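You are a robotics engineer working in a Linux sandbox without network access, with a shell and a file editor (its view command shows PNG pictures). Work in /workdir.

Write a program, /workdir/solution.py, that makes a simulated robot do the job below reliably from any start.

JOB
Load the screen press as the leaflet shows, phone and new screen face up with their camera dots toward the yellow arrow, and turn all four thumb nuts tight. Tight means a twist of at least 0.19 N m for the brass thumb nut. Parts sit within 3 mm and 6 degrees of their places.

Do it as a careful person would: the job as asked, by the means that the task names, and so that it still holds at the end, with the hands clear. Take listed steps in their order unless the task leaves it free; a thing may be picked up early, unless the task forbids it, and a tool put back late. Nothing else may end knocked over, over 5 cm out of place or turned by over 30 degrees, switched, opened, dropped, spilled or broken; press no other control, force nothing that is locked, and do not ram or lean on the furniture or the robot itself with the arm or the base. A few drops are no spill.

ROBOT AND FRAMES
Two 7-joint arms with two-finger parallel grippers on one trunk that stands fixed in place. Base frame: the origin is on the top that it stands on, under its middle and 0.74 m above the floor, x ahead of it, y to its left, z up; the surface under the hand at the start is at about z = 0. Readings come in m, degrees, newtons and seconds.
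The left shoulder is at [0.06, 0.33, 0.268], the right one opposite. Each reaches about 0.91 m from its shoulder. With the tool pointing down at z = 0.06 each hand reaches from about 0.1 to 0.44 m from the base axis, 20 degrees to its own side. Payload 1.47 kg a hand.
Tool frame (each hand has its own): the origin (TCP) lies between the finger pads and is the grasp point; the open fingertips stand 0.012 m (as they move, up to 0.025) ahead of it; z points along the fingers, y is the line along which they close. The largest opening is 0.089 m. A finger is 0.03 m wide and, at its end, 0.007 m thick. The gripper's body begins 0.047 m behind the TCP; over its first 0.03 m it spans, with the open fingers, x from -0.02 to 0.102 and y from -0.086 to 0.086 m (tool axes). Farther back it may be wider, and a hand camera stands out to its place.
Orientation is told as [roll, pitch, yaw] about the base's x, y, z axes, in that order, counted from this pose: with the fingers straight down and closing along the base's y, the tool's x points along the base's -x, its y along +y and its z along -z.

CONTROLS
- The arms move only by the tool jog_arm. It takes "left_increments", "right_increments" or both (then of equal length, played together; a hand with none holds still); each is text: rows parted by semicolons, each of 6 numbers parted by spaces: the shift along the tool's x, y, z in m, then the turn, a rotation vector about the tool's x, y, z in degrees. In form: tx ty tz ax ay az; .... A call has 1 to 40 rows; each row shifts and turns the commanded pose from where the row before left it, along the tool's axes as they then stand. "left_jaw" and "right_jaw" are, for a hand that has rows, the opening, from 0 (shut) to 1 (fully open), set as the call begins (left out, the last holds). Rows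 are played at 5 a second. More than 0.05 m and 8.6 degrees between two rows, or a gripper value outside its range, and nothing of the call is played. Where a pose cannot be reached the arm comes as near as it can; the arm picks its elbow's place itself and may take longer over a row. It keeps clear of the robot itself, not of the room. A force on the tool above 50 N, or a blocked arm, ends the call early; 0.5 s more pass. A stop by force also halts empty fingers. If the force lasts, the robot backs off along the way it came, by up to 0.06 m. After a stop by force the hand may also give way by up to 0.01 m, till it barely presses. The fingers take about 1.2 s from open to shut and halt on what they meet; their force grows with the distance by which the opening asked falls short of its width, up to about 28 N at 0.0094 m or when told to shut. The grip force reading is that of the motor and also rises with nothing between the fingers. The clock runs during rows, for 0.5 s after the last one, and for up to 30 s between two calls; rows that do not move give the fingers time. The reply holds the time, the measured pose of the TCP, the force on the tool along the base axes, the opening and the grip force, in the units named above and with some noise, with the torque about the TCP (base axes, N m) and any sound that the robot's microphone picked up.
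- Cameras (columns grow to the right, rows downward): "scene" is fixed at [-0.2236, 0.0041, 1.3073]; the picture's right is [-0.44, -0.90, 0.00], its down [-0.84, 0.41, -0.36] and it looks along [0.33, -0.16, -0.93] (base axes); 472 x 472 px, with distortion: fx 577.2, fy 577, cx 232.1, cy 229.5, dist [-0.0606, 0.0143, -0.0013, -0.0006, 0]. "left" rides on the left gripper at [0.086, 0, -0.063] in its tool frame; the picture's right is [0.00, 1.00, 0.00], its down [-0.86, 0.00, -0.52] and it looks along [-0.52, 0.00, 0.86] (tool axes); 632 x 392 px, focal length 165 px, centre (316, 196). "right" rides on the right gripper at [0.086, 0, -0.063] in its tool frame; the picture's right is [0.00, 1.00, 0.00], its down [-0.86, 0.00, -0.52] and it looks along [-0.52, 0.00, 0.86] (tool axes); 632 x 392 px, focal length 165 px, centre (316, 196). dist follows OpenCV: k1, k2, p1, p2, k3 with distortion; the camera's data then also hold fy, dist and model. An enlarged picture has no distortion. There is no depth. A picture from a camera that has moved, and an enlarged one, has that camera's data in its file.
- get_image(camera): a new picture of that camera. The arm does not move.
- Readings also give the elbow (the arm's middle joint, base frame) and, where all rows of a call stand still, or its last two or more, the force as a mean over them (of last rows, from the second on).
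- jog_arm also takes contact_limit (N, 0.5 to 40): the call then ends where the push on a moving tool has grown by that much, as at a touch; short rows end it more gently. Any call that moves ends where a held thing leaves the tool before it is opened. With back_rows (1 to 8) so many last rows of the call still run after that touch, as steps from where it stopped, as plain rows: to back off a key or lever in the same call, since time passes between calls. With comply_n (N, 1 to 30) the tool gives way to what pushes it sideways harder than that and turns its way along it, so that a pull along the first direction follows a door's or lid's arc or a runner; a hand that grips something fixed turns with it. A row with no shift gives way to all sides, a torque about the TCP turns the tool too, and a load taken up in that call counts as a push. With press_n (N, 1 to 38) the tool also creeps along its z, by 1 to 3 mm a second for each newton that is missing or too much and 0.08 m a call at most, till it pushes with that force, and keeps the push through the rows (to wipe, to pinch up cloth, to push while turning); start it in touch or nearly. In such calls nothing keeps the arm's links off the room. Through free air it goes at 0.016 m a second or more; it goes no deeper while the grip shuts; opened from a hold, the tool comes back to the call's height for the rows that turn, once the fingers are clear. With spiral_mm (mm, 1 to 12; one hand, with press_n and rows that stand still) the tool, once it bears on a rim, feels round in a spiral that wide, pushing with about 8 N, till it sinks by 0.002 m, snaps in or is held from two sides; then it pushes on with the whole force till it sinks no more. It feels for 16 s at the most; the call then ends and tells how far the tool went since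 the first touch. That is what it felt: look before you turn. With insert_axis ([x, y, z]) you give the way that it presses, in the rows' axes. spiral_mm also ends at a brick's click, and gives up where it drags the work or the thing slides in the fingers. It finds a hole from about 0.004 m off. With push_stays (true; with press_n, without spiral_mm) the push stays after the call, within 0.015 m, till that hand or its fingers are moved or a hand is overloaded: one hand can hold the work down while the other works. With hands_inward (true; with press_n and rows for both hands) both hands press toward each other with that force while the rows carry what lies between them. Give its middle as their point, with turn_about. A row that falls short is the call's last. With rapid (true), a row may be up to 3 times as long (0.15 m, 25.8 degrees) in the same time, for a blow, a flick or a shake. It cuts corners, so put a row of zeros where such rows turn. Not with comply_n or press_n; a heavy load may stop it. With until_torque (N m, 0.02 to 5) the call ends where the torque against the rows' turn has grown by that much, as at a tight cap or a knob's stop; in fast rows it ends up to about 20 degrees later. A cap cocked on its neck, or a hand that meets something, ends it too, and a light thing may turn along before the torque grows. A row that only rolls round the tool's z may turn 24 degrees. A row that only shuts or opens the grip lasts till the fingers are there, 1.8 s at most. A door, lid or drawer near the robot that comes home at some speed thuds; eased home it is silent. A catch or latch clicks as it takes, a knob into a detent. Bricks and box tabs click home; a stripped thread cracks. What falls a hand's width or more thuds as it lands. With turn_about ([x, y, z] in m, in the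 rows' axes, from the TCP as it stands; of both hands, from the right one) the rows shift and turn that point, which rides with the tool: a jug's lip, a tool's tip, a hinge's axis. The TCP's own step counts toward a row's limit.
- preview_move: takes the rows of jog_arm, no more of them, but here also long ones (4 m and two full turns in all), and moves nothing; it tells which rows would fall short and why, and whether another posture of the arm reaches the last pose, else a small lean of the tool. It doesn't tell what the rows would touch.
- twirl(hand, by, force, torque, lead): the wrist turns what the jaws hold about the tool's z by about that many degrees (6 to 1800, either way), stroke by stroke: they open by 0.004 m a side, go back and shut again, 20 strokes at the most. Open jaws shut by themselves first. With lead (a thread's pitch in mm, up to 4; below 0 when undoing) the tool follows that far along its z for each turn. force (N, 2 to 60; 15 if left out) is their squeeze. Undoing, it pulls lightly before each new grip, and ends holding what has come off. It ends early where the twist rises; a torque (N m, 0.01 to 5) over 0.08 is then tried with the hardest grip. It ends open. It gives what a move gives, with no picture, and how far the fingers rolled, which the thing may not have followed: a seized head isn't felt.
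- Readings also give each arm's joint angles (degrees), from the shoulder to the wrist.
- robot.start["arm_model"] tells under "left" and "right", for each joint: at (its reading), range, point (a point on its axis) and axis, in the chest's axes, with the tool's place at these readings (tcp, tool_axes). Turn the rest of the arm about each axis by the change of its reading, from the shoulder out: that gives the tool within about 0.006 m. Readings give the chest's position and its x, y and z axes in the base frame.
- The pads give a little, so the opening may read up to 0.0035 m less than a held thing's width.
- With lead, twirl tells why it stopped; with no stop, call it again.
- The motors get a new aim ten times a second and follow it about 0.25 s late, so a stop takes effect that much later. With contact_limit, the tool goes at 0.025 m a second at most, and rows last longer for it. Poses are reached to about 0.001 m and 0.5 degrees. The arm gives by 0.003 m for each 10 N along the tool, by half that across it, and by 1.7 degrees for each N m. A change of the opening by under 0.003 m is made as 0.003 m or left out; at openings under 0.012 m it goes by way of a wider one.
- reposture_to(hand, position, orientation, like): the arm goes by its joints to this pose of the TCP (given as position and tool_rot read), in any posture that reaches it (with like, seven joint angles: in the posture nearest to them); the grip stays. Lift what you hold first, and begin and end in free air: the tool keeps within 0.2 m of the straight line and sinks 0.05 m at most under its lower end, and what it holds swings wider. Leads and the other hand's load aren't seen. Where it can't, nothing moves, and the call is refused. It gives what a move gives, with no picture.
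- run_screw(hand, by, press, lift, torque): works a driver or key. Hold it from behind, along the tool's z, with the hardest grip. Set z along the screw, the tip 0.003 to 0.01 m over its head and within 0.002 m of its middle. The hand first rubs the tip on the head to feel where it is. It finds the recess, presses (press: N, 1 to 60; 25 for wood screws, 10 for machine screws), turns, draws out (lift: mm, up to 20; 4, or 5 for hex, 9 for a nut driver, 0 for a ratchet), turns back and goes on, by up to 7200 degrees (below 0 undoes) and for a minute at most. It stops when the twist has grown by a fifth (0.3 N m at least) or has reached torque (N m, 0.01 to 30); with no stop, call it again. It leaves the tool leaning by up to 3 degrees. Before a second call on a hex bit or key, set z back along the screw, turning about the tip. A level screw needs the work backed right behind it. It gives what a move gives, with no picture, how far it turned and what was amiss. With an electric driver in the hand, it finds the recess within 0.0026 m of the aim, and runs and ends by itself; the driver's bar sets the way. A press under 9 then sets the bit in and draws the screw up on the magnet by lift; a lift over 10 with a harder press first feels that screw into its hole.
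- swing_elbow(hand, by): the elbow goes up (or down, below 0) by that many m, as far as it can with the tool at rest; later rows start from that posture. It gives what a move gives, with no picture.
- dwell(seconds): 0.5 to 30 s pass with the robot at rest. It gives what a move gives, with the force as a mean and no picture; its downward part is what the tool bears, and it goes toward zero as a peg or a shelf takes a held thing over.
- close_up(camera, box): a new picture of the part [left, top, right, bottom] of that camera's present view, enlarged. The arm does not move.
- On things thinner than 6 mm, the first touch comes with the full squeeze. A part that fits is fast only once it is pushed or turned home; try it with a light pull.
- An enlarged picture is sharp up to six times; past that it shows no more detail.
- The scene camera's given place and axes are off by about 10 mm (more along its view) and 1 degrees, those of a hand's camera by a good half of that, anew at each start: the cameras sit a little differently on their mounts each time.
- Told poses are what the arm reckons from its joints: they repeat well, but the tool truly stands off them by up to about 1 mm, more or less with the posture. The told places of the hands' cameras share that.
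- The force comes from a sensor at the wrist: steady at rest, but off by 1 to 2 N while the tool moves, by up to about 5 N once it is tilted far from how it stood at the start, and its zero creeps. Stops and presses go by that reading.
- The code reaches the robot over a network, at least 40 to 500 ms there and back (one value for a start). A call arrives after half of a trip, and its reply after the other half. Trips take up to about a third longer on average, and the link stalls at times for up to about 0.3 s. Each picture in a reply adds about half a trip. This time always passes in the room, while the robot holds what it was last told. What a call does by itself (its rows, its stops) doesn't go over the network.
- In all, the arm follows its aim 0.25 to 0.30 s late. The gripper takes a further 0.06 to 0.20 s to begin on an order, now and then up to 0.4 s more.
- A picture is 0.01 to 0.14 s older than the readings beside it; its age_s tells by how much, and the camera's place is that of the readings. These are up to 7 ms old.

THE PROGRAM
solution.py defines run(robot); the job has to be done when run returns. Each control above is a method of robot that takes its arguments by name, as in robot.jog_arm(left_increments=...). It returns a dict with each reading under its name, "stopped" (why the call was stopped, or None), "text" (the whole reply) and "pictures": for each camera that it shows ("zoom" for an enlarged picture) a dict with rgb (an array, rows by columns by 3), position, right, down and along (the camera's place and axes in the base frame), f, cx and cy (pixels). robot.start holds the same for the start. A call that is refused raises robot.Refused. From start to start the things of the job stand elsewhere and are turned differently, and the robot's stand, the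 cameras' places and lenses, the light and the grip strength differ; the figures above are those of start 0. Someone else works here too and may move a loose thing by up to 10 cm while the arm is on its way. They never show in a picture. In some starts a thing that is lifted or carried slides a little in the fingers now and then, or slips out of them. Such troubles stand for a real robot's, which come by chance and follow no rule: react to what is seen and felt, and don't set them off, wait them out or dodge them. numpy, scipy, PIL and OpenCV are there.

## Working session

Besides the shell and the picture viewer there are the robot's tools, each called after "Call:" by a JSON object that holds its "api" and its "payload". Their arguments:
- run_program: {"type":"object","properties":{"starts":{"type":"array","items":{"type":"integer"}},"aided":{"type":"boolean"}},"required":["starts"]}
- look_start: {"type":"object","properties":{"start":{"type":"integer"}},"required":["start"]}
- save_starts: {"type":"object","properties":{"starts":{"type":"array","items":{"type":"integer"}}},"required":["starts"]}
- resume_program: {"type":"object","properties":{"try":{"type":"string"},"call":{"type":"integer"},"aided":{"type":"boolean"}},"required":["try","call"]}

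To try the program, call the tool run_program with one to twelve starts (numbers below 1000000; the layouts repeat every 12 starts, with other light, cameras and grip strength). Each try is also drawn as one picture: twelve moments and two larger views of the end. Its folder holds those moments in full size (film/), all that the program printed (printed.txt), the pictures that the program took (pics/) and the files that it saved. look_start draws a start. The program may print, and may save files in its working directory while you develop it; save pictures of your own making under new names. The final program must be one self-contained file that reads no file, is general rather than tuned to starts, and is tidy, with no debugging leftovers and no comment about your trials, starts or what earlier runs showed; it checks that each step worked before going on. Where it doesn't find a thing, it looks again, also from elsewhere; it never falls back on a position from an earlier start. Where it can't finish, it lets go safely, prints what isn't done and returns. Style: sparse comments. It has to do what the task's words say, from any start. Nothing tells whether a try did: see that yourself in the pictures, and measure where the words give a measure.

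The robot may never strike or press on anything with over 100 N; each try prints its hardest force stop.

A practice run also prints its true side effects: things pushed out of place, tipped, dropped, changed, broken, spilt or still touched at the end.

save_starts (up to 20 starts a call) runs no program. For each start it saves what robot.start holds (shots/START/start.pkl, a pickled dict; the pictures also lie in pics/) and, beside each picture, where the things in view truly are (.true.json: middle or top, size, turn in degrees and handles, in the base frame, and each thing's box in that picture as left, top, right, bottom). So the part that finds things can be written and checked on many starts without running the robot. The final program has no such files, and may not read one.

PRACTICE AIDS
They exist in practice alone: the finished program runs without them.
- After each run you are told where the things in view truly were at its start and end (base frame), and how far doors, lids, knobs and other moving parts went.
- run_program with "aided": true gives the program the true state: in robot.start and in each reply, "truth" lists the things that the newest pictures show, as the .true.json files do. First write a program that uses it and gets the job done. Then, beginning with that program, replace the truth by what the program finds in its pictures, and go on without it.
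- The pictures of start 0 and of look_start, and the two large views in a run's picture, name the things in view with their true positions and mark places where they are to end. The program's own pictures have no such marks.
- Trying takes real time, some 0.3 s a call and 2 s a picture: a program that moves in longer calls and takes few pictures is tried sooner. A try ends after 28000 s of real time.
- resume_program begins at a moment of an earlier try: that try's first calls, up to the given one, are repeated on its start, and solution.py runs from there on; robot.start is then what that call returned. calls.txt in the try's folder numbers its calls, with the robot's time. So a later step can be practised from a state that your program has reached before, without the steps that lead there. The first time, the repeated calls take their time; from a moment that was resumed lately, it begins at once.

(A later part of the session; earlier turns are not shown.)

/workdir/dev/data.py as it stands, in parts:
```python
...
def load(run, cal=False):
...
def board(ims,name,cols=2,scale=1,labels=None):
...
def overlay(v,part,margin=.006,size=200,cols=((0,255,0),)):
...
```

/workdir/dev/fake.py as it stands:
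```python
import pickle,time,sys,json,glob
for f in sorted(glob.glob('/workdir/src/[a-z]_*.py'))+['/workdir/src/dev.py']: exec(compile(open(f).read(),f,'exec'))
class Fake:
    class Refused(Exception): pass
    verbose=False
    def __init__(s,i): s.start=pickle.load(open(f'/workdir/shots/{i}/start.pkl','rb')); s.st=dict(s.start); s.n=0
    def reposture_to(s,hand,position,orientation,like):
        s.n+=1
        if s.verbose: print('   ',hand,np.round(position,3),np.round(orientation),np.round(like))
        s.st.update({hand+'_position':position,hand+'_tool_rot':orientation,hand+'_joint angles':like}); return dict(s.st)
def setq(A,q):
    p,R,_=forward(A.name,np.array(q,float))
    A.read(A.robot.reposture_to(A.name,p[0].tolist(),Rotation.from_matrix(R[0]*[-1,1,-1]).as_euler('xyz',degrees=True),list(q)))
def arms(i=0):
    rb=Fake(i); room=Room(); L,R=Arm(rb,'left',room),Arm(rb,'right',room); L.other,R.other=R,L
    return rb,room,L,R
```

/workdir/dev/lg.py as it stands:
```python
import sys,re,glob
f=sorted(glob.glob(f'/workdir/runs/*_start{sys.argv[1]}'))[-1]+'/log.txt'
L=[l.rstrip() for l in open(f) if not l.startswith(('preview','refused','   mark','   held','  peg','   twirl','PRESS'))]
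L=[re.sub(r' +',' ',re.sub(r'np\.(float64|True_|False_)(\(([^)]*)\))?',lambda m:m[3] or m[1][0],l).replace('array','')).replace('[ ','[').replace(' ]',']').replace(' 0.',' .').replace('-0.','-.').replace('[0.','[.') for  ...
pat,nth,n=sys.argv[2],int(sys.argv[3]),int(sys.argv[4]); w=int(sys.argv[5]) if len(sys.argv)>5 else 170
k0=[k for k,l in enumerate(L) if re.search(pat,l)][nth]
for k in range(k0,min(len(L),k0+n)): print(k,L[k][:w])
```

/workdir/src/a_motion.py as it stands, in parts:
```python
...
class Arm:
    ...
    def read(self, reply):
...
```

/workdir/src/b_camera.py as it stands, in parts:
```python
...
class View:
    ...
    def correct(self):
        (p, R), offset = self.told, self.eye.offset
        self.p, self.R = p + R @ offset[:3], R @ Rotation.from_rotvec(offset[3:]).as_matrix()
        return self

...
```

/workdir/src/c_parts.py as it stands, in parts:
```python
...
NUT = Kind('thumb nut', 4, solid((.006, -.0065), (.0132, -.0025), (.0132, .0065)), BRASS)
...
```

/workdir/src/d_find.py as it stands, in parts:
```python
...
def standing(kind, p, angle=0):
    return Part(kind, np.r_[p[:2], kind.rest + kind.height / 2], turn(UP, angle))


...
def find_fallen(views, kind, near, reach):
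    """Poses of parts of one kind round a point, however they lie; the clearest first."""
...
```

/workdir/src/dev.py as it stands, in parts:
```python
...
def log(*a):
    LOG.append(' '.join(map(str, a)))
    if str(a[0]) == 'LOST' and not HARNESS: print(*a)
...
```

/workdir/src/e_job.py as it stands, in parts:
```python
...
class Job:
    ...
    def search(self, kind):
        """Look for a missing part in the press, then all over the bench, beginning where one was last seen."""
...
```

```bash
cd /workdir; for s in 100 124; do echo == $s; grep -n -A9 -E '^thumb nut \[ ?0.0[34]' runs/044_start$s/log.txt | cut -c1-210 | head -n 24; done; echo == 112; python dev/lg.py 112 '^thumb nut \[ ?0?.0[34]' 0 40 210
```

```text
== 100
199:thumb nut [ 0.041 -0.409  0.006] [0. 0. 1.] 0.88 try 1 call 853
200-  seen right [ 0.0414 -0.4094  0.0063] [ 0.8 -0.6 -0.2] 0.75 2 1
201-  near [ 75.  53. -14.] [-0.5 -0.   0.7] 0.71 [-0.3  0.2 -0.3] 0.69 [-28.  29. -71. 152.  22.  79. 157.]
202-  aside right [ 0.32  -0.56   0.006] [0. 0. 1.] [-150.  -28.   48.] [ 0.1  0.4 -0.4] [-0.1 -0.1  0.2] call 882
203-over thumb nut [ 0.32  -0.56   0.006] 3 call 896 [(array([ 0.3186, -0.5608,  0.0065]), array([0., 0., 1.]), np.float64(0.86), True, ''), (array([ 0.3186, -0.5608,  0.0065]), array([0., 0., 1.]), np.float64(
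204-thumb nut [ 0.319 -0.561  0.006] [0. 0. 1.] 0.86 try 1 call 896
205-  seen right [ 0.3187 -0.5612  0.0066] [ 0.1 -0.4  0.1] 0.82 2 1
206-  near [180.   0.   0.] [-0.2  0.4  0.4] 0.88 [ 0.   0.2 -0. ] 0.8 [  83.  -47. -105.  128.  121.  -56.   16.]
207-   mark 0 [0.4 0. ] 0.95
208-   lower True [-0.6  0.8  7.1] [-0.   2.5 -0.1]
== 124
229:thumb nut [ 0.041 -0.408  0.006] [0. 0. 1.] 0.88 try 1 call 1015
230-  seen right [ 0.0404 -0.4083  0.0059] [-0.9 -0.2 -0.5] 0.73 2 1
231-  near [ 75.  53. -14.] [-0.  -0.5  0.6] 0.79 [ 0.  -0.3  0.2] 0.73 [-29.  28. -70. 152.  22.  79. 157.]
232-  aside right [ 0.32  -0.56   0.006] [0. 0. 1.] [-150.  -28.   47.] [ 0.1  0.6 -0.1] [-1.5  0.8  1.4] call 1044
233-over thumb nut [ 0.32  -0.56   0.006] 3 call 1058 [(array([ 0.3202, -0.5587,  0.0065]), array([0., 0., 1.]), np.float64(0.81), True, ''), (array([ 0.3202, -0.5587,  0.0065]), array([0., 0., 1.]), np.float64
234-thumb nut [ 0.32  -0.559  0.007] [0. 0. 1.] 0.81 try 1 call 1058
235-  seen right [ 0.3202 -0.559   0.0062] [ 0.  -0.2 -0.3] 0.85 2 1
236-  near [165.  -0.  -0.] [-0.   0.1  0.3] 0.91 [0.  0.  0.1] 0.85 [  84.  -44. -107.  128.  123.  -53.   29.]
237-   mark 0 [ 0.  -0.4] 0.91
238-   lower True [ 0.2 -0.8 -0.2] [-0.8 -1.7  0.9]
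== 112
121 thumb nut [.038 -.407 .007] [. . 1.] .93 try 1 call 802
122 TROUBLE there is no way to grip the thumb nut
123 thumb nut [.038 -.407 .007] [. . 1.] .93 try 2 call 802
124 TROUBLE there is no way to grip the thumb nut
125 thumb nut [.038 -.407 .007] [. . 1.] .93 try 3 call 802
126  aside right [.32 -.56 .006] [. . 1.] [-120. -54. 31.] [.2 -.5 .3] [.8 1.1 -.3] call 821
127 over thumb nut [.32 -.56 .006] 3 call 835 [(([.3194, -.5603, .0065]), ([., ., 1.]), .78, True, ''), (([.3195, -.5603, .0065]), ([., ., 1.]), .77, True, ''), (([.3194, -.5603, .0065]), ([., ., 1.]), .77, True, '
128 thumb nut [.319 -.56 .007] [. . 1.] .78 try 1 call 835
129  seen right [.3195 -.5606 .0066] [. -.3 .1] .82 2 1
130  near [180. . .] [-.1 -. .] .9 [. . -.1] .84 [83. -47. -105. 128. 121. -55. 15.]
131  lower True [.1 . 8.4] [-.8 .9 -.1]
132  spiral [-.4 .2 -.8] [-1.3 .9 5.7] it sank and bears again, or i
133  seated -110 [124. -33. -79. 149. 134. -48. 11.]
134  check thumb nut [. -.3 .] 2.3 .69 True
135  check thumb nut [-.1 .4 -.3] 1.4 .42 True
136 thumb nut [.371 -.216 .005] [. . 1.] .65 try 1 call 903
137  seen right [.37 -.2162 .0061] [-1. -.6 .6] .84 2 1
138  near [-135. -. -.] [.1 -.2 .6] .89 [.1 -. .3] .83 [141. -50. -100. 133. 116. -58. 38.]
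139  lower True [.3 -.3 -.4] [-.5 .1 .6]
140  seated -100 [158. -39. -79. 150. 128. -53. 39.]
141  check thumb nut [.9 -.4 -.1] .5 .71 True
142  check thumb nut [.7 -.1 -.1] 1.2 .39 True
143 thumb nut [.078 -.415 .02] [. . -1.] .73 try 4 call 964
144  take right [-70. 33. 12.] [5.6 . 24.3] .0264 .0384 True [40. -65. -97. 152. 132. -75. -114.]
145  opening .0172
146 TROUBLE the fingers do not close on the thumb nut
147 over thumb nut [.078 -.415 .02] 2 call 1000 [(([.0781, -.4151, .0115]), ([., ., 1.]), .76, True, ''), (([.0781, -.4151, .0115]), ([., ., 1.]), .76, True, ''), (([.0781, -.4151, .0115]), ([., ., 1.]), .75, True,
148 thumb nut [.078 -.415 .011] [. . 1.] .76 try 5 call 1000
149 STOP 1013 jog_arm stopped in row 3 (right hand): the held thing left the tool; the commanded pose is now the measured one
150 TROUBLE stopped in row 3 (right hand): the held thing left the tool; the commanded pose is now the measured one
151 LOST thumb nut [.0857 -.4451 .0667]
152 search thumb nut [.086 -.445 .067] 3 call 1024 [(([.077 , -.4132, .0065]), ([., ., 1.]), .69, True, ''), (([.077 , -.4132, .0065]), ([., ., 1.]), .69, True, ''), (([.077 , -.4132, .0065]), ([., ., 1.]), .69, Tr
153 over thumb nut [.077 -.413 .006] 2 call 1039 [(([.0768, -.4141, .0195]), ([., ., -1.]), .59, True, ''), (([.0784, -.4132, .0115]), ([., ., 1.]), .59, True, ''), (([.0784, -.4132, .0115]), ([., ., 1.]), .59, Tru
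154 thumb nut [.077 -.414 .019] [. . -1.] .59 try 1 call 1039
155 TROUBLE there is no way to grip the thumb nut
156 thumb nut [.077 -.414 .019] [. . -1.] .59 try 2 call 1043
157 TROUBLE there is no way to grip the thumb nut
158 TROUBLE there is no way to slide the thumb nut
159 thumb nut [.077 -.414 .019] [. . -1.] .59 try 4 call 1043
160 TROUBLE there is no way to grip the thumb nut
```

```bash
cd /workdir; grep -n -A40 -m1 -E '^thumb nut \[ ?0.0[34]' runs/044_start136/log.txt | cut -c1-330 | head -n 30; echo; grep -n -B3 -A12 'nut has moved' runs/044_start112/log.txt | cut -c1-250;  grep -n -A8 -m1 -E '^thumb nut \[ ?0.0[34]' runs/044_start112/log.txt | cut -c1-330
```

```text
233:thumb nut [ 0.042 -0.409  0.019] [ 0.  0. -1.] 0.94 try 1 call 979
234-preview right [ 55. -24. -82. 127. 152. -60.   1.] 6 [ 0.038 -0.419  0.042] -108 right hand would fall short: row 6 (row 6: the arm would meet the robot's body; short by 0.014 m and 0.0 degrees; no clear posture reaches the last pose from here)
235-preview right [ 55. -24. -82. 127. 152. -60.   1.] 7 [ 0.038 -0.419  0.042] -108 right hand would fall short: row 7 (row 7: the arm would meet the robot's body; short by 0.014 m and 0.0 degrees; no clear posture reaches the last pose from here)
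236-preview right [ 55. -24. -82. 127. 152. -60.   1.] 8 [ 0.038 -0.419  0.042] -108 right hand would fall short: row 8 (row 8: the arm would meet the robot's body; short by 0.014 m and 0.0 degrees; no clear posture reaches the last pose from here)
237-TROUBLE there is no way to grip the thumb nut
238-thumb nut [ 0.042 -0.409  0.019] [ 0.  0. -1.] 0.94 try 2 call 983
239-TROUBLE there is no way to grip the thumb nut
240-TROUBLE there is no way to slide the thumb nut
241-thumb nut [ 0.042 -0.409  0.019] [ 0.  0. -1.] 0.94 try 4 call 983
242-TROUBLE there is no way to grip the thumb nut
243-thumb nut [ 0.042 -0.409  0.019] [ 0.  0. -1.] 0.94 try 5 call 983
244-TROUBLE there is no way to grip the thumb nut
245-TROUBLE there is no way to slide the thumb nut
246-thumb nut [ 0.042 -0.409  0.019] [ 0.  0. -1.] 0.94 try 7 call 983
247-TROUBLE there is no way to grip the thumb nut
248-thumb nut [ 0.042 -0.409  0.019] [ 0.  0. -1.] 0.94 try 8 call 983
249-TROUBLE there is no way to grip the thumb nut
250-TROUBLE there is no way to slide the thumb nut
251-thumb nut [ 0.042 -0.409  0.019] [ 0.  0. -1.] 0.94 try 10 call 983
252-TROUBLE there is no way to grip the thumb nut

170-thumb nut [ 0.078 -0.502  0.006] [0. 0. 1.] 0.94 try 1 call 740
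171-  seen right [ 0.08   -0.5019  0.0062] [ 1.6 -0.1 -0.2] 0.86 2 1
172-  near [-150.   -0.   -0.] [-0.2 -1.4  0. ] 0.0 [ 0. -0. -0.] 0.58 [ 13. -52. -74. 169. 114. -56. -30.]
173:TROUBLE the thumb nut has moved
174-over thumb nut [ 0.08  -0.502  0.006] 3 call 760 []
175-preview right [  8. -62. -56. 162. 130. -72. -42.] 10 [ 0.022 -0.488  0.18 ] -13 right hand would fall short: row 6, 7, 8, 9, 10 (row 6: the arm would meet the robot's body; short by 0.009 m and 25.0 degrees; another posture of the arm reaches th
176-search thumb nut [ 0.08  -0.502  0.006] 3 call 770 [(array([ 0.0783, -0.4138,  0.0051]), array([-0.09, -0.14,  0.99]), np.float64(0.57), True, ''), (array([ 0.0779, -0.4149,  0.0065]), array([0., 0., 1.]), np.float64(0.56), True, ''), (array([ 0.
177-over thumb nut [ 0.078 -0.414  0.005] 2 call 776 [(array([ 0.0781, -0.4157,  0.0195]), array([-0.,  0., -1.]), np.float64(0.66), True, ''), (array([ 0.0781, -0.4157,  0.0195]), array([ 0., -0., -1.]), np.float64(0.65), True, ''), (array([ 0.0781,
178-thumb nut [ 0.078 -0.416  0.019] [-0.  0. -1.] 0.66 try 2 call 776
179-  take right [-72.  33.  11.] [ 5.6  0.  24.3] 0.0264 0.0372 True [  38.  -66.  -97.  152.  132.  -76. -113.]
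180-   opening 0.016
181-TROUBLE the fingers do not close on the thumb nut
182-preview right [  5. -45. -50. 160. 141. -60.  51.] 7 [ 0.079 -0.446  0.13 ] -89 right hand would fall short: row 7 (row 7: the arm would meet the robot's body; short by 0.006 m and 19.0 degrees; no clear posture reaches the last pose from here; i
183-preview right [  5. -45. -50. 160. 141. -60.  51.] 8 [ 0.079 -0.446  0.13 ] -89 right hand would fall short: row 8 (row 8: the arm would meet the robot's body; short by 0.009 m and 7.0 degrees; no clear posture reaches the last pose from here; it
184-preview right [  5. -45. -50. 160. 141. -60.  51.] 9 [ 0.079 -0.446  0.13 ] -89 right hand would fall short: row 9 (row 9: the arm would meet the robot's body; short by 0.009 m and 8.0 degrees; no clear posture reaches the last pose from here; it
185-preview right [ 55. -24. -83. 126. 152. -60.   1.] 5 [ 0.079 -0.446  0.13 ] -89 right hand would fall short: row 5 (row 5: the arm would meet the robot's body; short by 0.012 m and 6.0 degrees; no clear posture reaches the last pose from here; it
190:thumb nut [ 0.038 -0.407  0.007] [0. 0. 1.] 0.93 try 1 call 802
191-TROUBLE there is no way to grip the thumb nut
192-thumb nut [ 0.038 -0.407  0.007] [0. 0. 1.] 0.93 try 2 call 802
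193-TROUBLE there is no way to grip the thumb nut
194-thumb nut [ 0.038 -0.407  0.007] [0. 0. 1.] 0.93 try 3 call 802
195-  aside right [ 0.32  -0.56   0.006] [0. 0. 1.] [-120.  -54.   31.] [ 0.2 -0.5  0.3] [ 0.8  1.1 -0.3] call 821
196-over thumb nut [ 0.32  -0.56   0.006] 3 call 835 [(array([ 0.3194, -0.5603,  0.0065]), array([0., 0., 1.]), np.float64(0.78), True, ''), (array([ 0.3195, -0.5603,  0.0065]), array([0., 0., 1.]), np.float64(0.77), True, ''), (array([ 0.3194, -0.5603,  0.0065]), array([0., 0., 1.]), np.float64(0.77), True, ''), (array([ 0.3195
197-thumb nut [ 0.319 -0.56   0.007] [0. 0. 1.] 0.78 try 1 call 835
198-  seen right [ 0.3195 -0.5606  0.0066] [ 0.  -0.3  0.1] 0.82 2 1
```

```bash
cd /workdir; sed -n 1,305p src/d_find.py
```

```text
# ---------------------------------------------------------------- finding things

class Plan:
    """A picture laid flat at the height z, in which the outlines of flat shapes are sought."""

    def __init__(self, view, z, cell, reach=.33):
        x, y = (np.arange(c - reach, c + reach, cell) for c in view.p[:2])
        self.P = np.dstack([*np.meshgrid(x, y, indexing='ij'), np.full((len(x), len(y)), z)])
        self.cell, self.seen = cell, view.sees(self.P)
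        tones = cv2.GaussianBlur(view.sample(view.pixel(self.P)), (0, 0), .6)
        self.slopes = [g * self.seen[..., None] * 3 for g in np.gradient(tones, axis=(0, 1))]

    def edge(self, outward, signed):
        """How clear an edge across this direction is; a signed one has to be lighter inside."""
        (x, y), (a, b) = self.slopes, outward[:2].astype(np.float32)
        if signed:
            return np.clip((-(x[..., 0] * a + y[..., 0] * b) - .5 * np.abs(x[..., 0] * b - y[..., 0] * a)) / .4, -1, 1)
        along, across = (np.sqrt(np.einsum('ijk,ijk->ij', g, g)) for g in (x * a + y * b, x * b - y * a))
        return np.clip((along - across) / .2, 0, 1)

    def score(self, sides, signed):
        """For each place, the mean clearness along sides given as (points, outward direction)."""
        total = np.zeros(self.seen.shape, np.float32)
        for points, outward in sides:
            edge = self.edge(outward, signed)
            for i, j in np.rint(points[:, :2] / self.cell).astype(int):
                total += np.roll(edge, (-i, -j), (0, 1))
        return total / sum(len(points) for points, _ in sides)

    def peaks(self, score, least, apart):
        tops = (score >= cv2.dilate(score, np.ones((int(apart / self.cell) * 2 + 1,) * 2))) & (score > least) & self.seen
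        return sorted(zip(*np.nonzero(tops)), key=lambda k: -score[k])

    def rectangles(self, length, width, signed, step, least):
        """Middle and heading of each likely rectangle."""
        scores = []
        for angle in range(0, 180, step):
            along, across = level(angle), level(angle + 90)
            spread = np.linspace(-.38, .38, 9)[:, None]
            sides = [(s * width / 2 * across + spread * length * along, s * across) for s in (-1, 1)]
            sides += [(s * length / 2 * along + spread[::2] * width * across, s * along) for s in (-1, 1)]
            scores.append(self.score(sides if signed else [(np.r_[a[0], b[0]], a[1]) for a, b in (sides[:2], sides[2:])], signed))
        return [(self.P[k], step * np.argmax([score[k] for score in scores]))
                for k in self.peaks(np.max(scores, 0), least, width / 8)[:24]]

    def washers(self, outer, inner):
        ways = circle(1, count=12)
        sides = [(np.array([outer * way, -inner * way]), way) for way in ways]
        return [self.P[k] for k in self.peaks(self.score(sides, True), .4, outer)[:12]]


def standing(kind, p, angle=0):
    return Part(kind, np.r_[p[:2], kind.rest + kind.height / 2], turn(UP, angle))


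def face(view, part):
    """Tones from all over a part."""
    kind = part.kind
    P = part.at(np.concatenate([kind.hull[::3] * share for share in (.3, .55, .8)]))
    return view.sample(view.pixel(P[view.sees(P)])) if view.sees(P).any() else np.zeros((1, 3))


def shows_label(view, part):
    x, y, hue = part.kind.label
    P = part.at(np.r_[circle(.002), circle(.004)] + [x, y, part.kind.height / 2])
    return has_hue(view.sample(view.pixel(P)), hue, .25).mean() > .35


def looks_right(view, part):
    """Whether the colours inside a part's outline are those of its kind."""
    kind, tones = part.kind, face(view, part)
    if kind.hue is not None:
        return has_hue(tones, kind.hue, .55 if kind in (NUT, BACKS[SCREEN]) else .45).mean() > .5
    if (np.linalg.norm(tones[:, 1:], axis=1) < .27).mean() < .7:
        return False
    if kind is PLATE:
        return not any(shows_label(view, Part(other, part.p, part.R @ turn(UP, a))) for other in (PHONE, SCREEN) for a in (0, 180))
    if kind is SLEEVE:
        ground = view.sample(view.pixel(part.p + circle(.016))), view.tones[::8, ::8]
        return np.percentile(tones[:, 0], 70) > np.mean([np.median(some[..., 0]) for some in ground]) + .12
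    return shows_label(view, part)


def is_shown(target, views):
    """Whether the views show a part at a pose."""
    seen = fit(target, views, .004, (.003, .003, .0005 if len(views) == 1 else .0025, 0, 0, .05))
    log('  check', target.kind.name, ((seen.p - target.p) * 1e3).round(1), round(angle_of(seen.R @ target.R.T), 1), round(seen.match, 2), looks_right(views[-1], seen))  #DEV
    return (seen.match > (.5 if target.kind is SLEEVE else .3) and is_near(seen, target)
            and any(looks_right(view, seen) for view in views))


def peg_shows(peg, views):
    """Whether the tip of a peg stands out of its hole."""
    tip = peg.at(np.outer(np.linspace(.009, .0135, 4), UP))
    log('  peg', [(round(heading(view.p - peg.p)), int(has_hue(view.sample(view.pixel(tip)), RED, .3, .35).sum())) for view in views])  #DEV
    return any(has_hue(view.sample(view.pixel(tip)), RED, .3, .35).sum() > 2 for view in views
               if np.linalg.norm((view.p - peg.p)[:2]) > .45 * (view.p - peg.p)[2])


def guesses(view, kinds):
    """Rough poses of parts that stand as they are laid out."""
    for kind in kinds:
        if kind.hue is not None:
            for p, length, width, angle in blobs(view, kind.hue, kind.rest + kind.height / 2):
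                if .5 * kind.length < length < 1.4 * kind.length + 1.5 * kind.height and width > .35 * kind.width:
                    yield standing(kind, p, angle)
    if SLEEVE in kinds:
        yield from (standing(SLEEVE, p) for p in Plan(view, SLEEVE.height, .0012).washers(.007, .0035))
    yield from sheet_guesses(view, [kind for kind in kinds if kind in GREY_SHEETS], .018, .5)


def sheet_guesses(view, kinds, z, least):
    for p, angle in Plan(view, z, .002).rectangles(.124, .058, False, 3, least) if kinds else ():
        yield from (standing(kind, p, angle + a) for kind in kinds for a in (0, 180) if kind.label or not a)


def resting(part, view, foot):
    """A part moved along the line of sight till its foot is at some height."""
    return Part(part.kind, view.point(view.pixel(part.p), part.p[2] + foot - part.foot), part.R)


def best_of(parts):
    return max(parts, key=lambda part: part.match)


def refine(part, views, reach):
    """The part fitted to several views at once, on whichever support suits them best."""
    return best_of(fit(resting(part, views[0], foot), views, reach, (.004, .004, .0005, 0, 0, .1)) for foot in part.kind.rests)


def in_sight(view, part, room, known):
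    ray = view.point(view.pixel(part.p) + np.zeros((16, 1)), np.linspace(part.p[2], CLUTTER, 16)[:, None])
    return (view.sees(part.at(part.kind.hull[::5])).mean() > .7 and room.shows(view.p, part.p)
            and trunk_distance(part.p * [1, 1, 0]) > .004
            and all(other.distance(ray).min() > 0 for other in known))


def recognise(views, room, kinds, known):
    """The parts of these kinds that the views show as they are laid out, beside the known ones."""
    rough = []
    for view in views:
        for guess in guesses(view, kinds):
            if in_sight(view, guess, room, known) and (guess.kind.hue is not None or looks_right(view, guess)):
                part = fit(guess, [view], .004, (.006, .006, .002, 0, 0, .2))
                if part.match > .5 and looks_right(view, part):
                    rough.append((part, view))
    fine = []
    for part, view in sorted(rough, key=lambda pair: -pair[0].match):
        if not any(other.kind is part.kind and np.linalg.norm(other.p - part.p) < .003 for other in fine):
            others = [v for v in views if v is not view and in_sight(v, part, room, known)]
            others.sort(key=lambda v: np.linalg.norm(v.p - part.p))
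            fine.append(best_of([refine(part, [view, other], .004) for other in others[:2]] or [refine(part, [view], .003)]))
    chosen = []
    for part in sorted(fine, key=lambda p: p.kind.round + .3 * (p.kind is PLATE) - p.match):
        spare = part.kind.round or sum(other.kind is part.kind for other in chosen) < part.kind.count
        if spare and part.match > .5 and not any(part.covers(other) for other in chosen + known):
            chosen.append(part)
    return chosen


def fallen_sheets(views, kind, near, reach):
    """Poses of a sheet that has no colour to be told by, at any height and somewhat tilted."""
    rough = []
    for view, z in itertools.product(views, (.006, .02, .04)):
        for guess in sheet_guesses(view, [kind], z, .4):
            guess.p[2] = z - kind.height / 2
            if np.abs(guess.p - near)[:2].max() < reach and looks_right(view, guess):
                rough.append((fit(guess, [view], .008, (.008, .008, .008, .15, .15, .1)), view))
    spots = []
    for part, view in sorted(rough, key=lambda pair: -pair[0].match):
        if part.match > .45 and looks_right(view, part) and sum(np.linalg.norm((part.p - p)[:2]) < .015 for p in spots) < 2:
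            spots.append(part.p)
            part = best_of(fit(resting(part, view, foot), views, .008, (.008, .008, .008, .15, .15, .1))
                           for foot in (part.foot, *np.arange(0, .05, .008)))
            part = fit(part, views, .003, (.004, .004, .004, .15, .15, .1))
            flat = fit(Part(kind, part.p, turn(UP, heading(part.R[:, 0]))), views, .003, (.004, .004, .004, 0, 0, .1))
            if looks_right(view, part) and part.foot > -.004:
                yield part if part.tilted and part.match > flat.match + .02 else flat


class Silhouettes:
    """A search for parts of one kind in any pose, by how well their outlines enclose their colour in several views."""
    WAYS = circle(1, count=12)[:, :2].astype(np.float32)

    def __init__(self, views, kind):
        self.views, self.kind, self.random = views, kind, np.random.default_rng()
        self.hull = kind.hull[::2] if kind.round else kind.hull[np.arange(32) % 4 % 3 == 0]
        self.masks = [self.mask(view) for view in views]
        self.leaning = np.array([kind is not BAR_ON_FACE, 1, 0])

    def mask(self, view):
        """For each pixel 1 where it has the part's colour, -1 where it has not, and 0 where that cannot be told."""
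        light = view.tones[..., 0]
        if self.kind is SLEEVE:
            size = int(.03 / view.grain(view.point(view.centre, 0))) * 2 + 1
            ground = cv2.medianBlur((light * 40).astype(np.uint8), min(size, 201)) / 40
            mask = np.clip((light - ground - .2) / .1, -1, 1 - 2 * (np.linalg.norm(view.tones[..., 1:], axis=2) > .25))
        else:
            least, spread = (.45, .16) if self.kind in (NUT, TOKEN, PAD) else (.3, .4) if self.kind.hue == GREEN else (.45, .3)
            mask = np.where(has_hue(view.tones, self.kind.hue, least, spread) & (light > 3.3), 1, -1 * (view.rgb.max(2) < 250))
        return (mask * view.sees(view.point(np.dstack(np.indices(light.shape)[::-1]) + 0., .01))).astype(np.float32)

    def scores(self, P, R, margin):
        total, corners = np.zeros(len(P)), P[:, None] + self.hull @ R.transpose(0, 2, 1)
        for view, mask in zip(self.views, self.masks):
            uv = view.pixel(corners).astype(np.float32)
            uv = np.take_along_axis(uv, (uv @ self.WAYS.T).argmax(1)[..., None], 1)
            sides = np.roll(uv, -1, 1) - uv
            lengths = np.linalg.norm(sides, axis=2) + 1e-6
            outward = (sides[..., ::-1] * [1, -1] * (margin / view.grain(P)[:, None] / lengths)[..., None]).astype(np.float32)
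            inside, outside = (sum(cv2.remap(mask, uv + t * sides + s * outward, None, cv2.INTER_LINEAR)
                                   for t in (.12, .37, .63, .88)) / 4 for s in (-1, 1))
            total += ((.65 * inside - .35 * outside) * lengths).sum(1) / lengths.sum(1)
        return total / len(self.views) + 50 * np.minimum(corners[..., 2].min(1) + .002, 0)

    def seeds(self, near, reach):
        """Random places round a point that have the part's colour in two views."""
        P = self.random.uniform([-reach, -reach, .002], [reach, reach, .062], (800, 1000, 3)) + near * [1, 1, 0]
        votes = sum(cv2.remap(cv2.blur(mask, (5, 5)), view.pixel(P).astype(np.float32), None, cv2.INTER_NEAREST) > 0
                    for view, mask in zip(self.views, self.masks))
        P = self.random.permutation(np.repeat(P[votes >= (2 if len(self.views) > 2 else 1)], 8, 0))
        return P[:9000 if self.kind.round else 30000]

    def climb(self, P, R, tilting):
        """The best pose near some seeds, by ever finer random steps."""
        size, random = self.kind.width ** .5 * .03, self.random
        for step in .7 ** np.arange(8):
            chosen, steps = np.arange(300) % len(P), random.uniform(0, step, (300, 1)) * (np.arange(300)[:, None] >= len(P))
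            spins = random.normal(0, .3, (300, 3)) * steps
            P = P[chosen] + random.normal(0, size, (300, 3)) * [1, 1, 2] * steps
            R = (Rotation.from_rotvec(spins * UP).as_matrix() @ R[chosen]
                 @ Rotation.from_rotvec(spins * self.leaning * tilting).as_matrix())
            best = np.argsort(-self.scores(P, R, .0008 + size * step / 2))[:10]
            P, R = P[best], R[best]
        flipped = R[0, 2, 2] < 0 and self.kind not in (PEG, NUT)
        return Part(self.kind, P[0], R[0] @ turn([1, 0, 0], 180 * flipped))

    def settle(self, part, tilting):
        """A pose fitted to the edges. Plain attitudes and the usual supports are given the benefit of the doubt."""
        axes = turn(UP, heading(part.R[:, 0]))
        part = fit(part, self.views, .003, (.003, .003, .005, *self.leaning[:2] * .15 * tilting, .1), axes)
        foot = min((0, TRAY, RISER, BED), key=lambda z: abs(z - part.foot))
        supported = abs(foot - part.foot) < .002 and not tilting
        if supported:
            part = fit(Part(part.kind, part.p + (foot - part.foot) * UP, part.R), self.views, .002, (.002, .002, 0, 0, 0, .05))
        doubt = .04 * tilting + .03 * (not supported) + .12 * (part.kind is PEG and part.R[2, 2] < -.7)
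        part.match = .6 * part.match + .4 * self.scores(part.p[None], part.R[None], .001)[0] - doubt
        return part

    def parts(self, near, reach):
        """The best pose at each likely spot."""
        kind, P, random = self.kind, self.seeds(near, reach), self.random
        if not len(P):
            return
        plain = (0, 90, 180) if kind in (PEG, NUT) else (0, 90) if kind.round else (0,)
        tilts = [np.zeros((len(P), 2)) + [tilt, 0] for tilt in plain]
        tilts.append(random.uniform(0, [180, 0], (len(P), 2)) if kind.round
                     else random.normal(0, [20, 0] if kind is BAR_ON_FACE else [12, 35], (len(P), 2)))
        R = [Rotation.from_euler('ZYX', np.c_[random.uniform(0, 360, len(P)), some], degrees=True).as_matrix() for some in tilts]
        scores = np.array([self.scores(P, some, .0008 + kind.width ** .5 * .015) for some in R]) + .3
        for _ in range(10):
            if scores.max() < .45:
                return
            close = np.linalg.norm(P - P[scores.max(0).argmax()], axis=1) < max(.013, kind.length / 4)
            part = best_of(self.settle(self.climb(P[k], R[n][k], n == len(plain)), n == len(plain))
                           for n, k in enumerate(np.argsort(-scores * close)[:, :10]))
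            scores[:, close | (part.distance(P) < .003)] = 0
            yield part


def find_fallen(views, kind, near, reach):
    """Poses of parts of one kind round a point, however they lie; the clearest first."""
    found = []
    for shape in (BAR_ON_FACE, BAR_ON_EDGE) if kind is BAR else filter(None, (kind, BACKS.get(kind))):
        by_edges = shape in (*GREY_SHEETS, BACKS[SCREEN])
        for part in fallen_sheets(views, shape, near, reach) if by_edges else Silhouettes(views, shape).parts(near, reach):
            if shape is BAR_ON_EDGE:
                part.R = part.R @ turn([1, 0, 0], math.copysign(90, -part.R[2, 1]))
            part.kind, part.face_down = kind, shape is BACKS.get(kind)
            found.append(part)
    found.sort(key=lambda part: -part.match)
    return [part for k, part in enumerate(found) if kind.round or all(other.share_of(part) < .45 for other in found[:k])]


def find_leaflet(views):
    """The middle of the leaflet's foot, and the heading that faces it; or None."""
    half, found = Room.LEAFLET_WIDTH / 2, []
    rise = Room.LEAFLET_HEIGHT / 2 / math.sin(math.radians(Room.LEAFLET_SLOPE))
    card = Kind('leaflet', 1, slab(2 * rise, 2 * half, .001, 0))
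    card.tint = LIGHT
    for view in views:
        plan = Plan(view, 0, .003, .55)
        for angle in range(-16, 17, 2):
            ahead, side = level(angle), level(angle + 90)
            score = plan.score([(np.linspace(-half, half, 60)[:, None] * side, -ahead)], True)
            R = turn(UP, angle) @ turn([0, 1, 0], -Room.LEAFLET_SLOPE)
            found += [(score[k], Part(card, plan.P[k] + rise * R[:, 0], R)) for k in plan.peaks(score, .55, .03)[:1]]
    found = [fit(part, views, .015, (.02, .02, 0, 0, 0, .05)) for _, part in sorted(found, key=lambda f: -f[0])[:4]]
    best = max(found, key=lambda part: part.match, default=None)
    log('leaflet', best and (best.at([-rise, 0, 0]), heading(best.R[:, 0]), best.match))  #DEV
    find_leaflet.best = best  #DEV
    if best and best.match > .25:
        return best.at([-rise, 0, 0]), heading(best.R[:, 0]), half
```

```bash
cd /workdir; sed -n 162,215p src/c_parts.py; grep -n -B8 -m1 -E '^thumb nut \[ ?0.0[34]' runs/044_start136/log.txt | cut -c1-420; cat dev/pics.py
```

```text
STANDING = (.01, .01, .003, 0, 0, .2)


def fit(part, views, reach=.004, freedom=STANDING, axes=np.eye(3)):
    """The part moved onto its edges. `freedom` tells how far it may shift along and turn about `axes`."""
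    loops = list(itertools.product(views, part.edges()))
    scales = np.r_[freedom, np.full(len(loops), .25)]
    x, fitted = np.zeros(len(scales)), Part(part.kind, part.p, part.R)
    for share in (1, .7, .4, .25, .25):
        rows = []
        for k, (view, (points, tint)) in enumerate(loops):
            points, outward = outline(view, fitted.at(points), 48)
            if len(points) < 6:
                continue
            swell = x[6 + k] * scales[6 + k]
            miss, step = seek_edges(view, points, swell, outward, tint, reach * share)
            ways = [np.broadcast_to(a, points.shape) for a in axes.T] + [np.cross(a, points - fitted.p) for a in axes.T]
            slopes = ((view.pixel(points + 1e-5 * np.array(ways)) - view.pixel(points)) * outward).sum(2).T * 1e5
            slack = np.maximum(.8, .0003 / view.grain(points))
            rows.append(np.c_[miss / slack, step, np.c_[slopes, np.eye(len(loops))[[k] * len(points)]] / slack[:, None]])
        if not rows:
            return fitted
        rows = np.concatenate(rows)
        miss, step, J, change = rows[:, 0], rows[:, 1], rows[:, 2:] * scales, np.zeros(len(x))
        for width in (8, 4, 2, 1.5, 1.5):
            weight = np.clip(step / .3, 0, 1) / (1 + ((miss - J @ change) / width) ** 2) ** 2
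            change = np.linalg.solve(J.T * weight @ J + np.eye(len(x)), J.T * weight @ miss - x)
        x += change
        fitted.p = part.p + axes @ (x * scales)[:3]
        fitted.R = Rotation.from_rotvec(axes @ (x * scales)[3:6]).as_matrix() @ part.R
    support = np.clip(step / .2 - .25, 0, 1) * np.exp(-((miss - J @ change) / 1.5) ** 2)
    fitted.match = support.sum() / max(len(support), .75 * 48 * len(loops))
    return fitted


def has_hue(tones, hue, least=.55, spread=.16):
    along, across = np.moveaxis(tones[..., 1:] @ turn(UP, hue)[:2, :2], -1, 0)
    return (along > least) & (np.abs(across) < spread * along + .02)


def blobs(view, hue, z, least=.55):
    """Middle, length, width and heading of the patches of a hue, taken to lie at the height z."""
    mask = has_hue(view.tones, hue, least).astype(np.uint8)
    for contour in cv2.findContours(mask, cv2.RETR_EXTERNAL, cv2.CHAIN_APPROX_NONE)[0]:
        if len(contour) > 7:
            P = view.point(contour[:, 0].astype(float), z)
            middle, sides, angle = cv2.minAreaRect(P[:, :2].astype(np.float32) * 1000)
            yield np.r_[np.array(middle) / 1000, z], max(sides) / 1000, min(sides) / 1000, angle + 90 * (sides[1] > sides[0])


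# ---------------------------------------------------------------- the press

225-preview right [  1. -67. -45. 159. 138. -82. -35.] 7 [ 0.021 -0.49   0.13 ] 76 right hand would fall short: row 7 (row 7: the arm would meet the robot's body; short by 0.004 m and 0.0 degrees; another posture of the arm reaches the last pose)
226-preview right [-15. -59. -55. 163. 132. -70.  74.] 7 [ 0.022 -0.436  0.13 ] -129 right hand would fall short: row 1, 2, 3, 4, 5, 6, 7 (row 1: the arm would meet the robot's body; short by 0.008 m and 22.0 degrees; no clear posture reaches the last pose from here; it does with the 
227-preview right [-15. -59. -55. 163. 132. -70.  74.] 7 [ 0.022 -0.436  0.13 ] -129 right hand would fall short: row 7 (row 7: the arm would meet the robot's body; short by 0.016 m and 7.0 degrees; no clear posture reaches the last pose from here; it does with the tool turned by [9.0
228-preview right [-15. -59. -55. 163. 132. -70.  74.] 8 [ 0.022 -0.436  0.13 ] -129 right hand would fall short: row 8 (row 8: the arm would meet the robot's body; short by 0.016 m and 7.0 degrees; no clear posture reaches the last pose from here; it does with the tool turned by [9.0
229-preview right [ 55. -24. -82. 127. 153. -60.   1.] 4 [ 0.022 -0.436  0.13 ] -129 right hand would fall short: row 4 (row 4: the arm would meet the robot's body; short by 0.02 m and 5.0 degrees; no clear posture reaches the last pose from here; it does with the tool turned by [9.0,
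230-preview right [ 55. -24. -82. 127. 153. -60.   1.] 5 [ 0.022 -0.436  0.13 ] -129 right hand would fall short: row 5 (row 5: the arm would meet the robot's body; short by 0.02 m and 5.0 degrees; no clear posture reaches the last pose from here; it does with the tool turned by [9.0,
231-preview right [ 55. -24. -82. 127. 153. -60.   1.] 6 [ 0.022 -0.436  0.13 ] -129 right hand would fall short: row 6 (row 6: the arm would meet the robot's body; short by 0.02 m and 5.0 degrees; no clear posture reaches the last pose from here; it does with the tool turned by [9.0,
232-over thumb nut [ 0.041 -0.413  0.015] 1 call 979 [(array([ 0.0415, -0.4089,  0.0195]), array([ 0.,  0., -1.]), np.float64(0.94), True, ''), (array([ 0.0415, -0.4089,  0.0195]), array([-0., -0., -1.]), np.float64(0.93), True, ''), (array([ 0.0415, -0.4089,  0.0195]), array([ 0., -0., -1.]), np.float64(0.93), True, ''), (array([ 0.0415, -0.4089,  0.0195]), array([-0., -0., -1.]), np.float64(0.93), True, ''), (array
233:thumb nut [ 0.042 -0.409  0.019] [ 0.  0. -1.] 0.94 try 1 call 979
# usage: pics.py RUN start:kindword:after_call ...   shows the first close look at that kind after the call
exec(open('dev/data.py').read())
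ims=[];lab=[]
for a in sys.argv[2:]:
    s,w,c=a.split(':'); c=int(c)
    V,E=load(f'{sys.argv[1]}_start{s}',True)
    vs=[v for v in V if v.tag.startswith('over') and w in v.tag and v.call>c][:3]
    L=[l for l in open(f'runs/{sys.argv[1]}_start{s}/log.txt') if l.startswith('over') and w in l[:24] and int(re.search(r'call (\d+)',l)[1])>c][0]
    p=np.array(re.search(r'\[([^\]]*)\]',L)[1].split(),float); print(s,re.sub(r' +',' ',L.replace('array','').replace('np.float64',''))[:150])
    for v in vs:
        v.correct(); ims.append(overlay(v,Part(BY[w] if w in BY else PHONE,p),.035,230,cols=())); lab.append(f'{s} {v.call}')
board(ims,'a',6,1,lab)
```

```bash
cd /workdir; cat > dev/t63.py <<'E'
exec(open('dev/data.py').read())
ims=[];lab=[]
for s,calls in ((136,(979,)),(112,(776,1000,1039))):
    V,E=load(f'044_start{s}',True)
    L=[l for l in open(f'runs/044_start{s}/log.txt') if l.startswith(('over thumb','search thumb'))]
    cs=[int(re.search(r'call (\d+)',l)[1]) for l in L]
    for l,c,c0 in zip(L,cs,[0]+cs):
        vs=[v for v in V if v.tag.startswith(l[:8]) and c0<v.call<=c][-3:]
        for v in vs: v.correct()
        p=np.array(re.search(r'\[([^\]]*)\]',l)[1].split(),float)
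        if p[0]>.15 or not vs: continue
        f=find_fallen(vs,NUT,p,.07 if l[0]=='o' else .16)
        print(s,c,l[:6],[(v.p.round(2).tolist()) for v in vs],[(q.p.round(4),q.R[:,2].round(1),round(q.match,2)) for q in f[:3]])
        if c in calls:
            for v in vs: ims.append(overlay(v,standing(NUT,[.041,-.409] if s==136 else [.078,-.415]),.03,260)); lab.append(f'{s} {v.call}')
board(ims,'a',4,1,lab)
E
python dev/t63.py 2>&1 | sed 's/array//g; s/np.float64//g'
```

```text
136 961 search [[0.02, -0.53, 0.24], [0.0, -0.48, 0.24], [-0.03, -0.52, 0.24]] [(([ 0.0417, -0.409 ,  0.0101]), ([ 0.1,  0.3, -1. ]), (0.59)), (([ 0.0415, -0.4095,  0.0065]), ([0., 0., 1.]), (0.58)), (([ 0.0415, -0.4095,  0.0065]), ([0., 0., 1.]), (0.58))]
136 979 over t [[0.04, -0.4, 0.19]] [(([ 0.0415, -0.4089,  0.0195]), ([-0., -0., -1.]), (0.93)), (([ 0.0415, -0.4089,  0.0195]), ([-0., -0., -1.]), (0.93)), (([ 0.0415, -0.4089,  0.0195]), ([-0., -0., -1.]), (0.93))]
112 760 over t [[0.15, -0.53, 0.2], [0.07, -0.42, 0.2], [0.01, -0.55, 0.2]] []
112 770 search [[0.1, -0.5, 0.25], [0.07, -0.48, 0.25], [0.07, -0.52, 0.25]] [(([ 0.0779, -0.4149,  0.0065]), ([0., 0., 1.]), (0.58)), (([ 0.0778, -0.4173,  0.0142]), ([-0. ,  0.8, -0.7]), (0.58)), (([ 0.0782, -0.4173,  0.0148]), ([-0.3,  0.6, -0.7]), (0.58))]
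112 776 over t [[0.08, -0.41, 0.2], [0.08, -0.41, 0.2]] [(([ 0.0781, -0.4157,  0.0195]), ([ 0., -0., -1.]), (0.65)), (([ 0.0781, -0.4157,  0.0195]), ([ 0.,  0., -1.]), (0.65)), (([ 0.0781, -0.4157,  0.0195]), ([ 0.,  0., -1.]), (0.65))]
112 802 over t [[0.08, -0.41, 0.2], [0.08, -0.42, 0.2]] [(([ 0.0783, -0.415 ,  0.0115]), ([0., 0., 1.]), (0.74)), (([ 0.0776, -0.4154,  0.0195]), ([ 0., -0., -1.]), (0.73)), (([ 0.0776, -0.4154,  0.0195]), ([ 0.,  0., -1.]), (0.73))]
112 1000 over t [[0.08, -0.41, 0.2], [0.08, -0.42, 0.2]] [(([ 0.078 , -0.4152,  0.0115]), ([0., 0., 1.]), (0.76)), (([ 0.078 , -0.4151,  0.0115]), ([0., 0., 1.]), (0.75)), (([ 0.0781, -0.4151,  0.0115]), ([0., 0., 1.]), (0.75))]
112 1024 search [[0.2, -0.48, 0.25], [0.09, -0.47, 0.25], [-0.0, -0.53, 0.25]] [(([ 0.077 , -0.4118,  0.0083]), ([ 0. , -0.7,  0.7]), (0.7)), (([ 0.077 , -0.4132,  0.0065]), ([0., 0., 1.]), (0.69)), (([ 0.077 , -0.4132,  0.0065]), ([0., 0., 1.]), (0.69))]
112 1039 over t [[0.08, -0.41, 0.2], [0.08, -0.41, 0.2]] [(([ 0.0768, -0.4141,  0.0195]), ([ 0., -0., -1.]), (0.6)), (([ 0.0768, -0.4141,  0.0195]), ([ 0., -0., -1.]), (0.59)), (([ 0.0784, -0.4132,  0.0115]), ([0., 0., 1.]), (0.57))]
```

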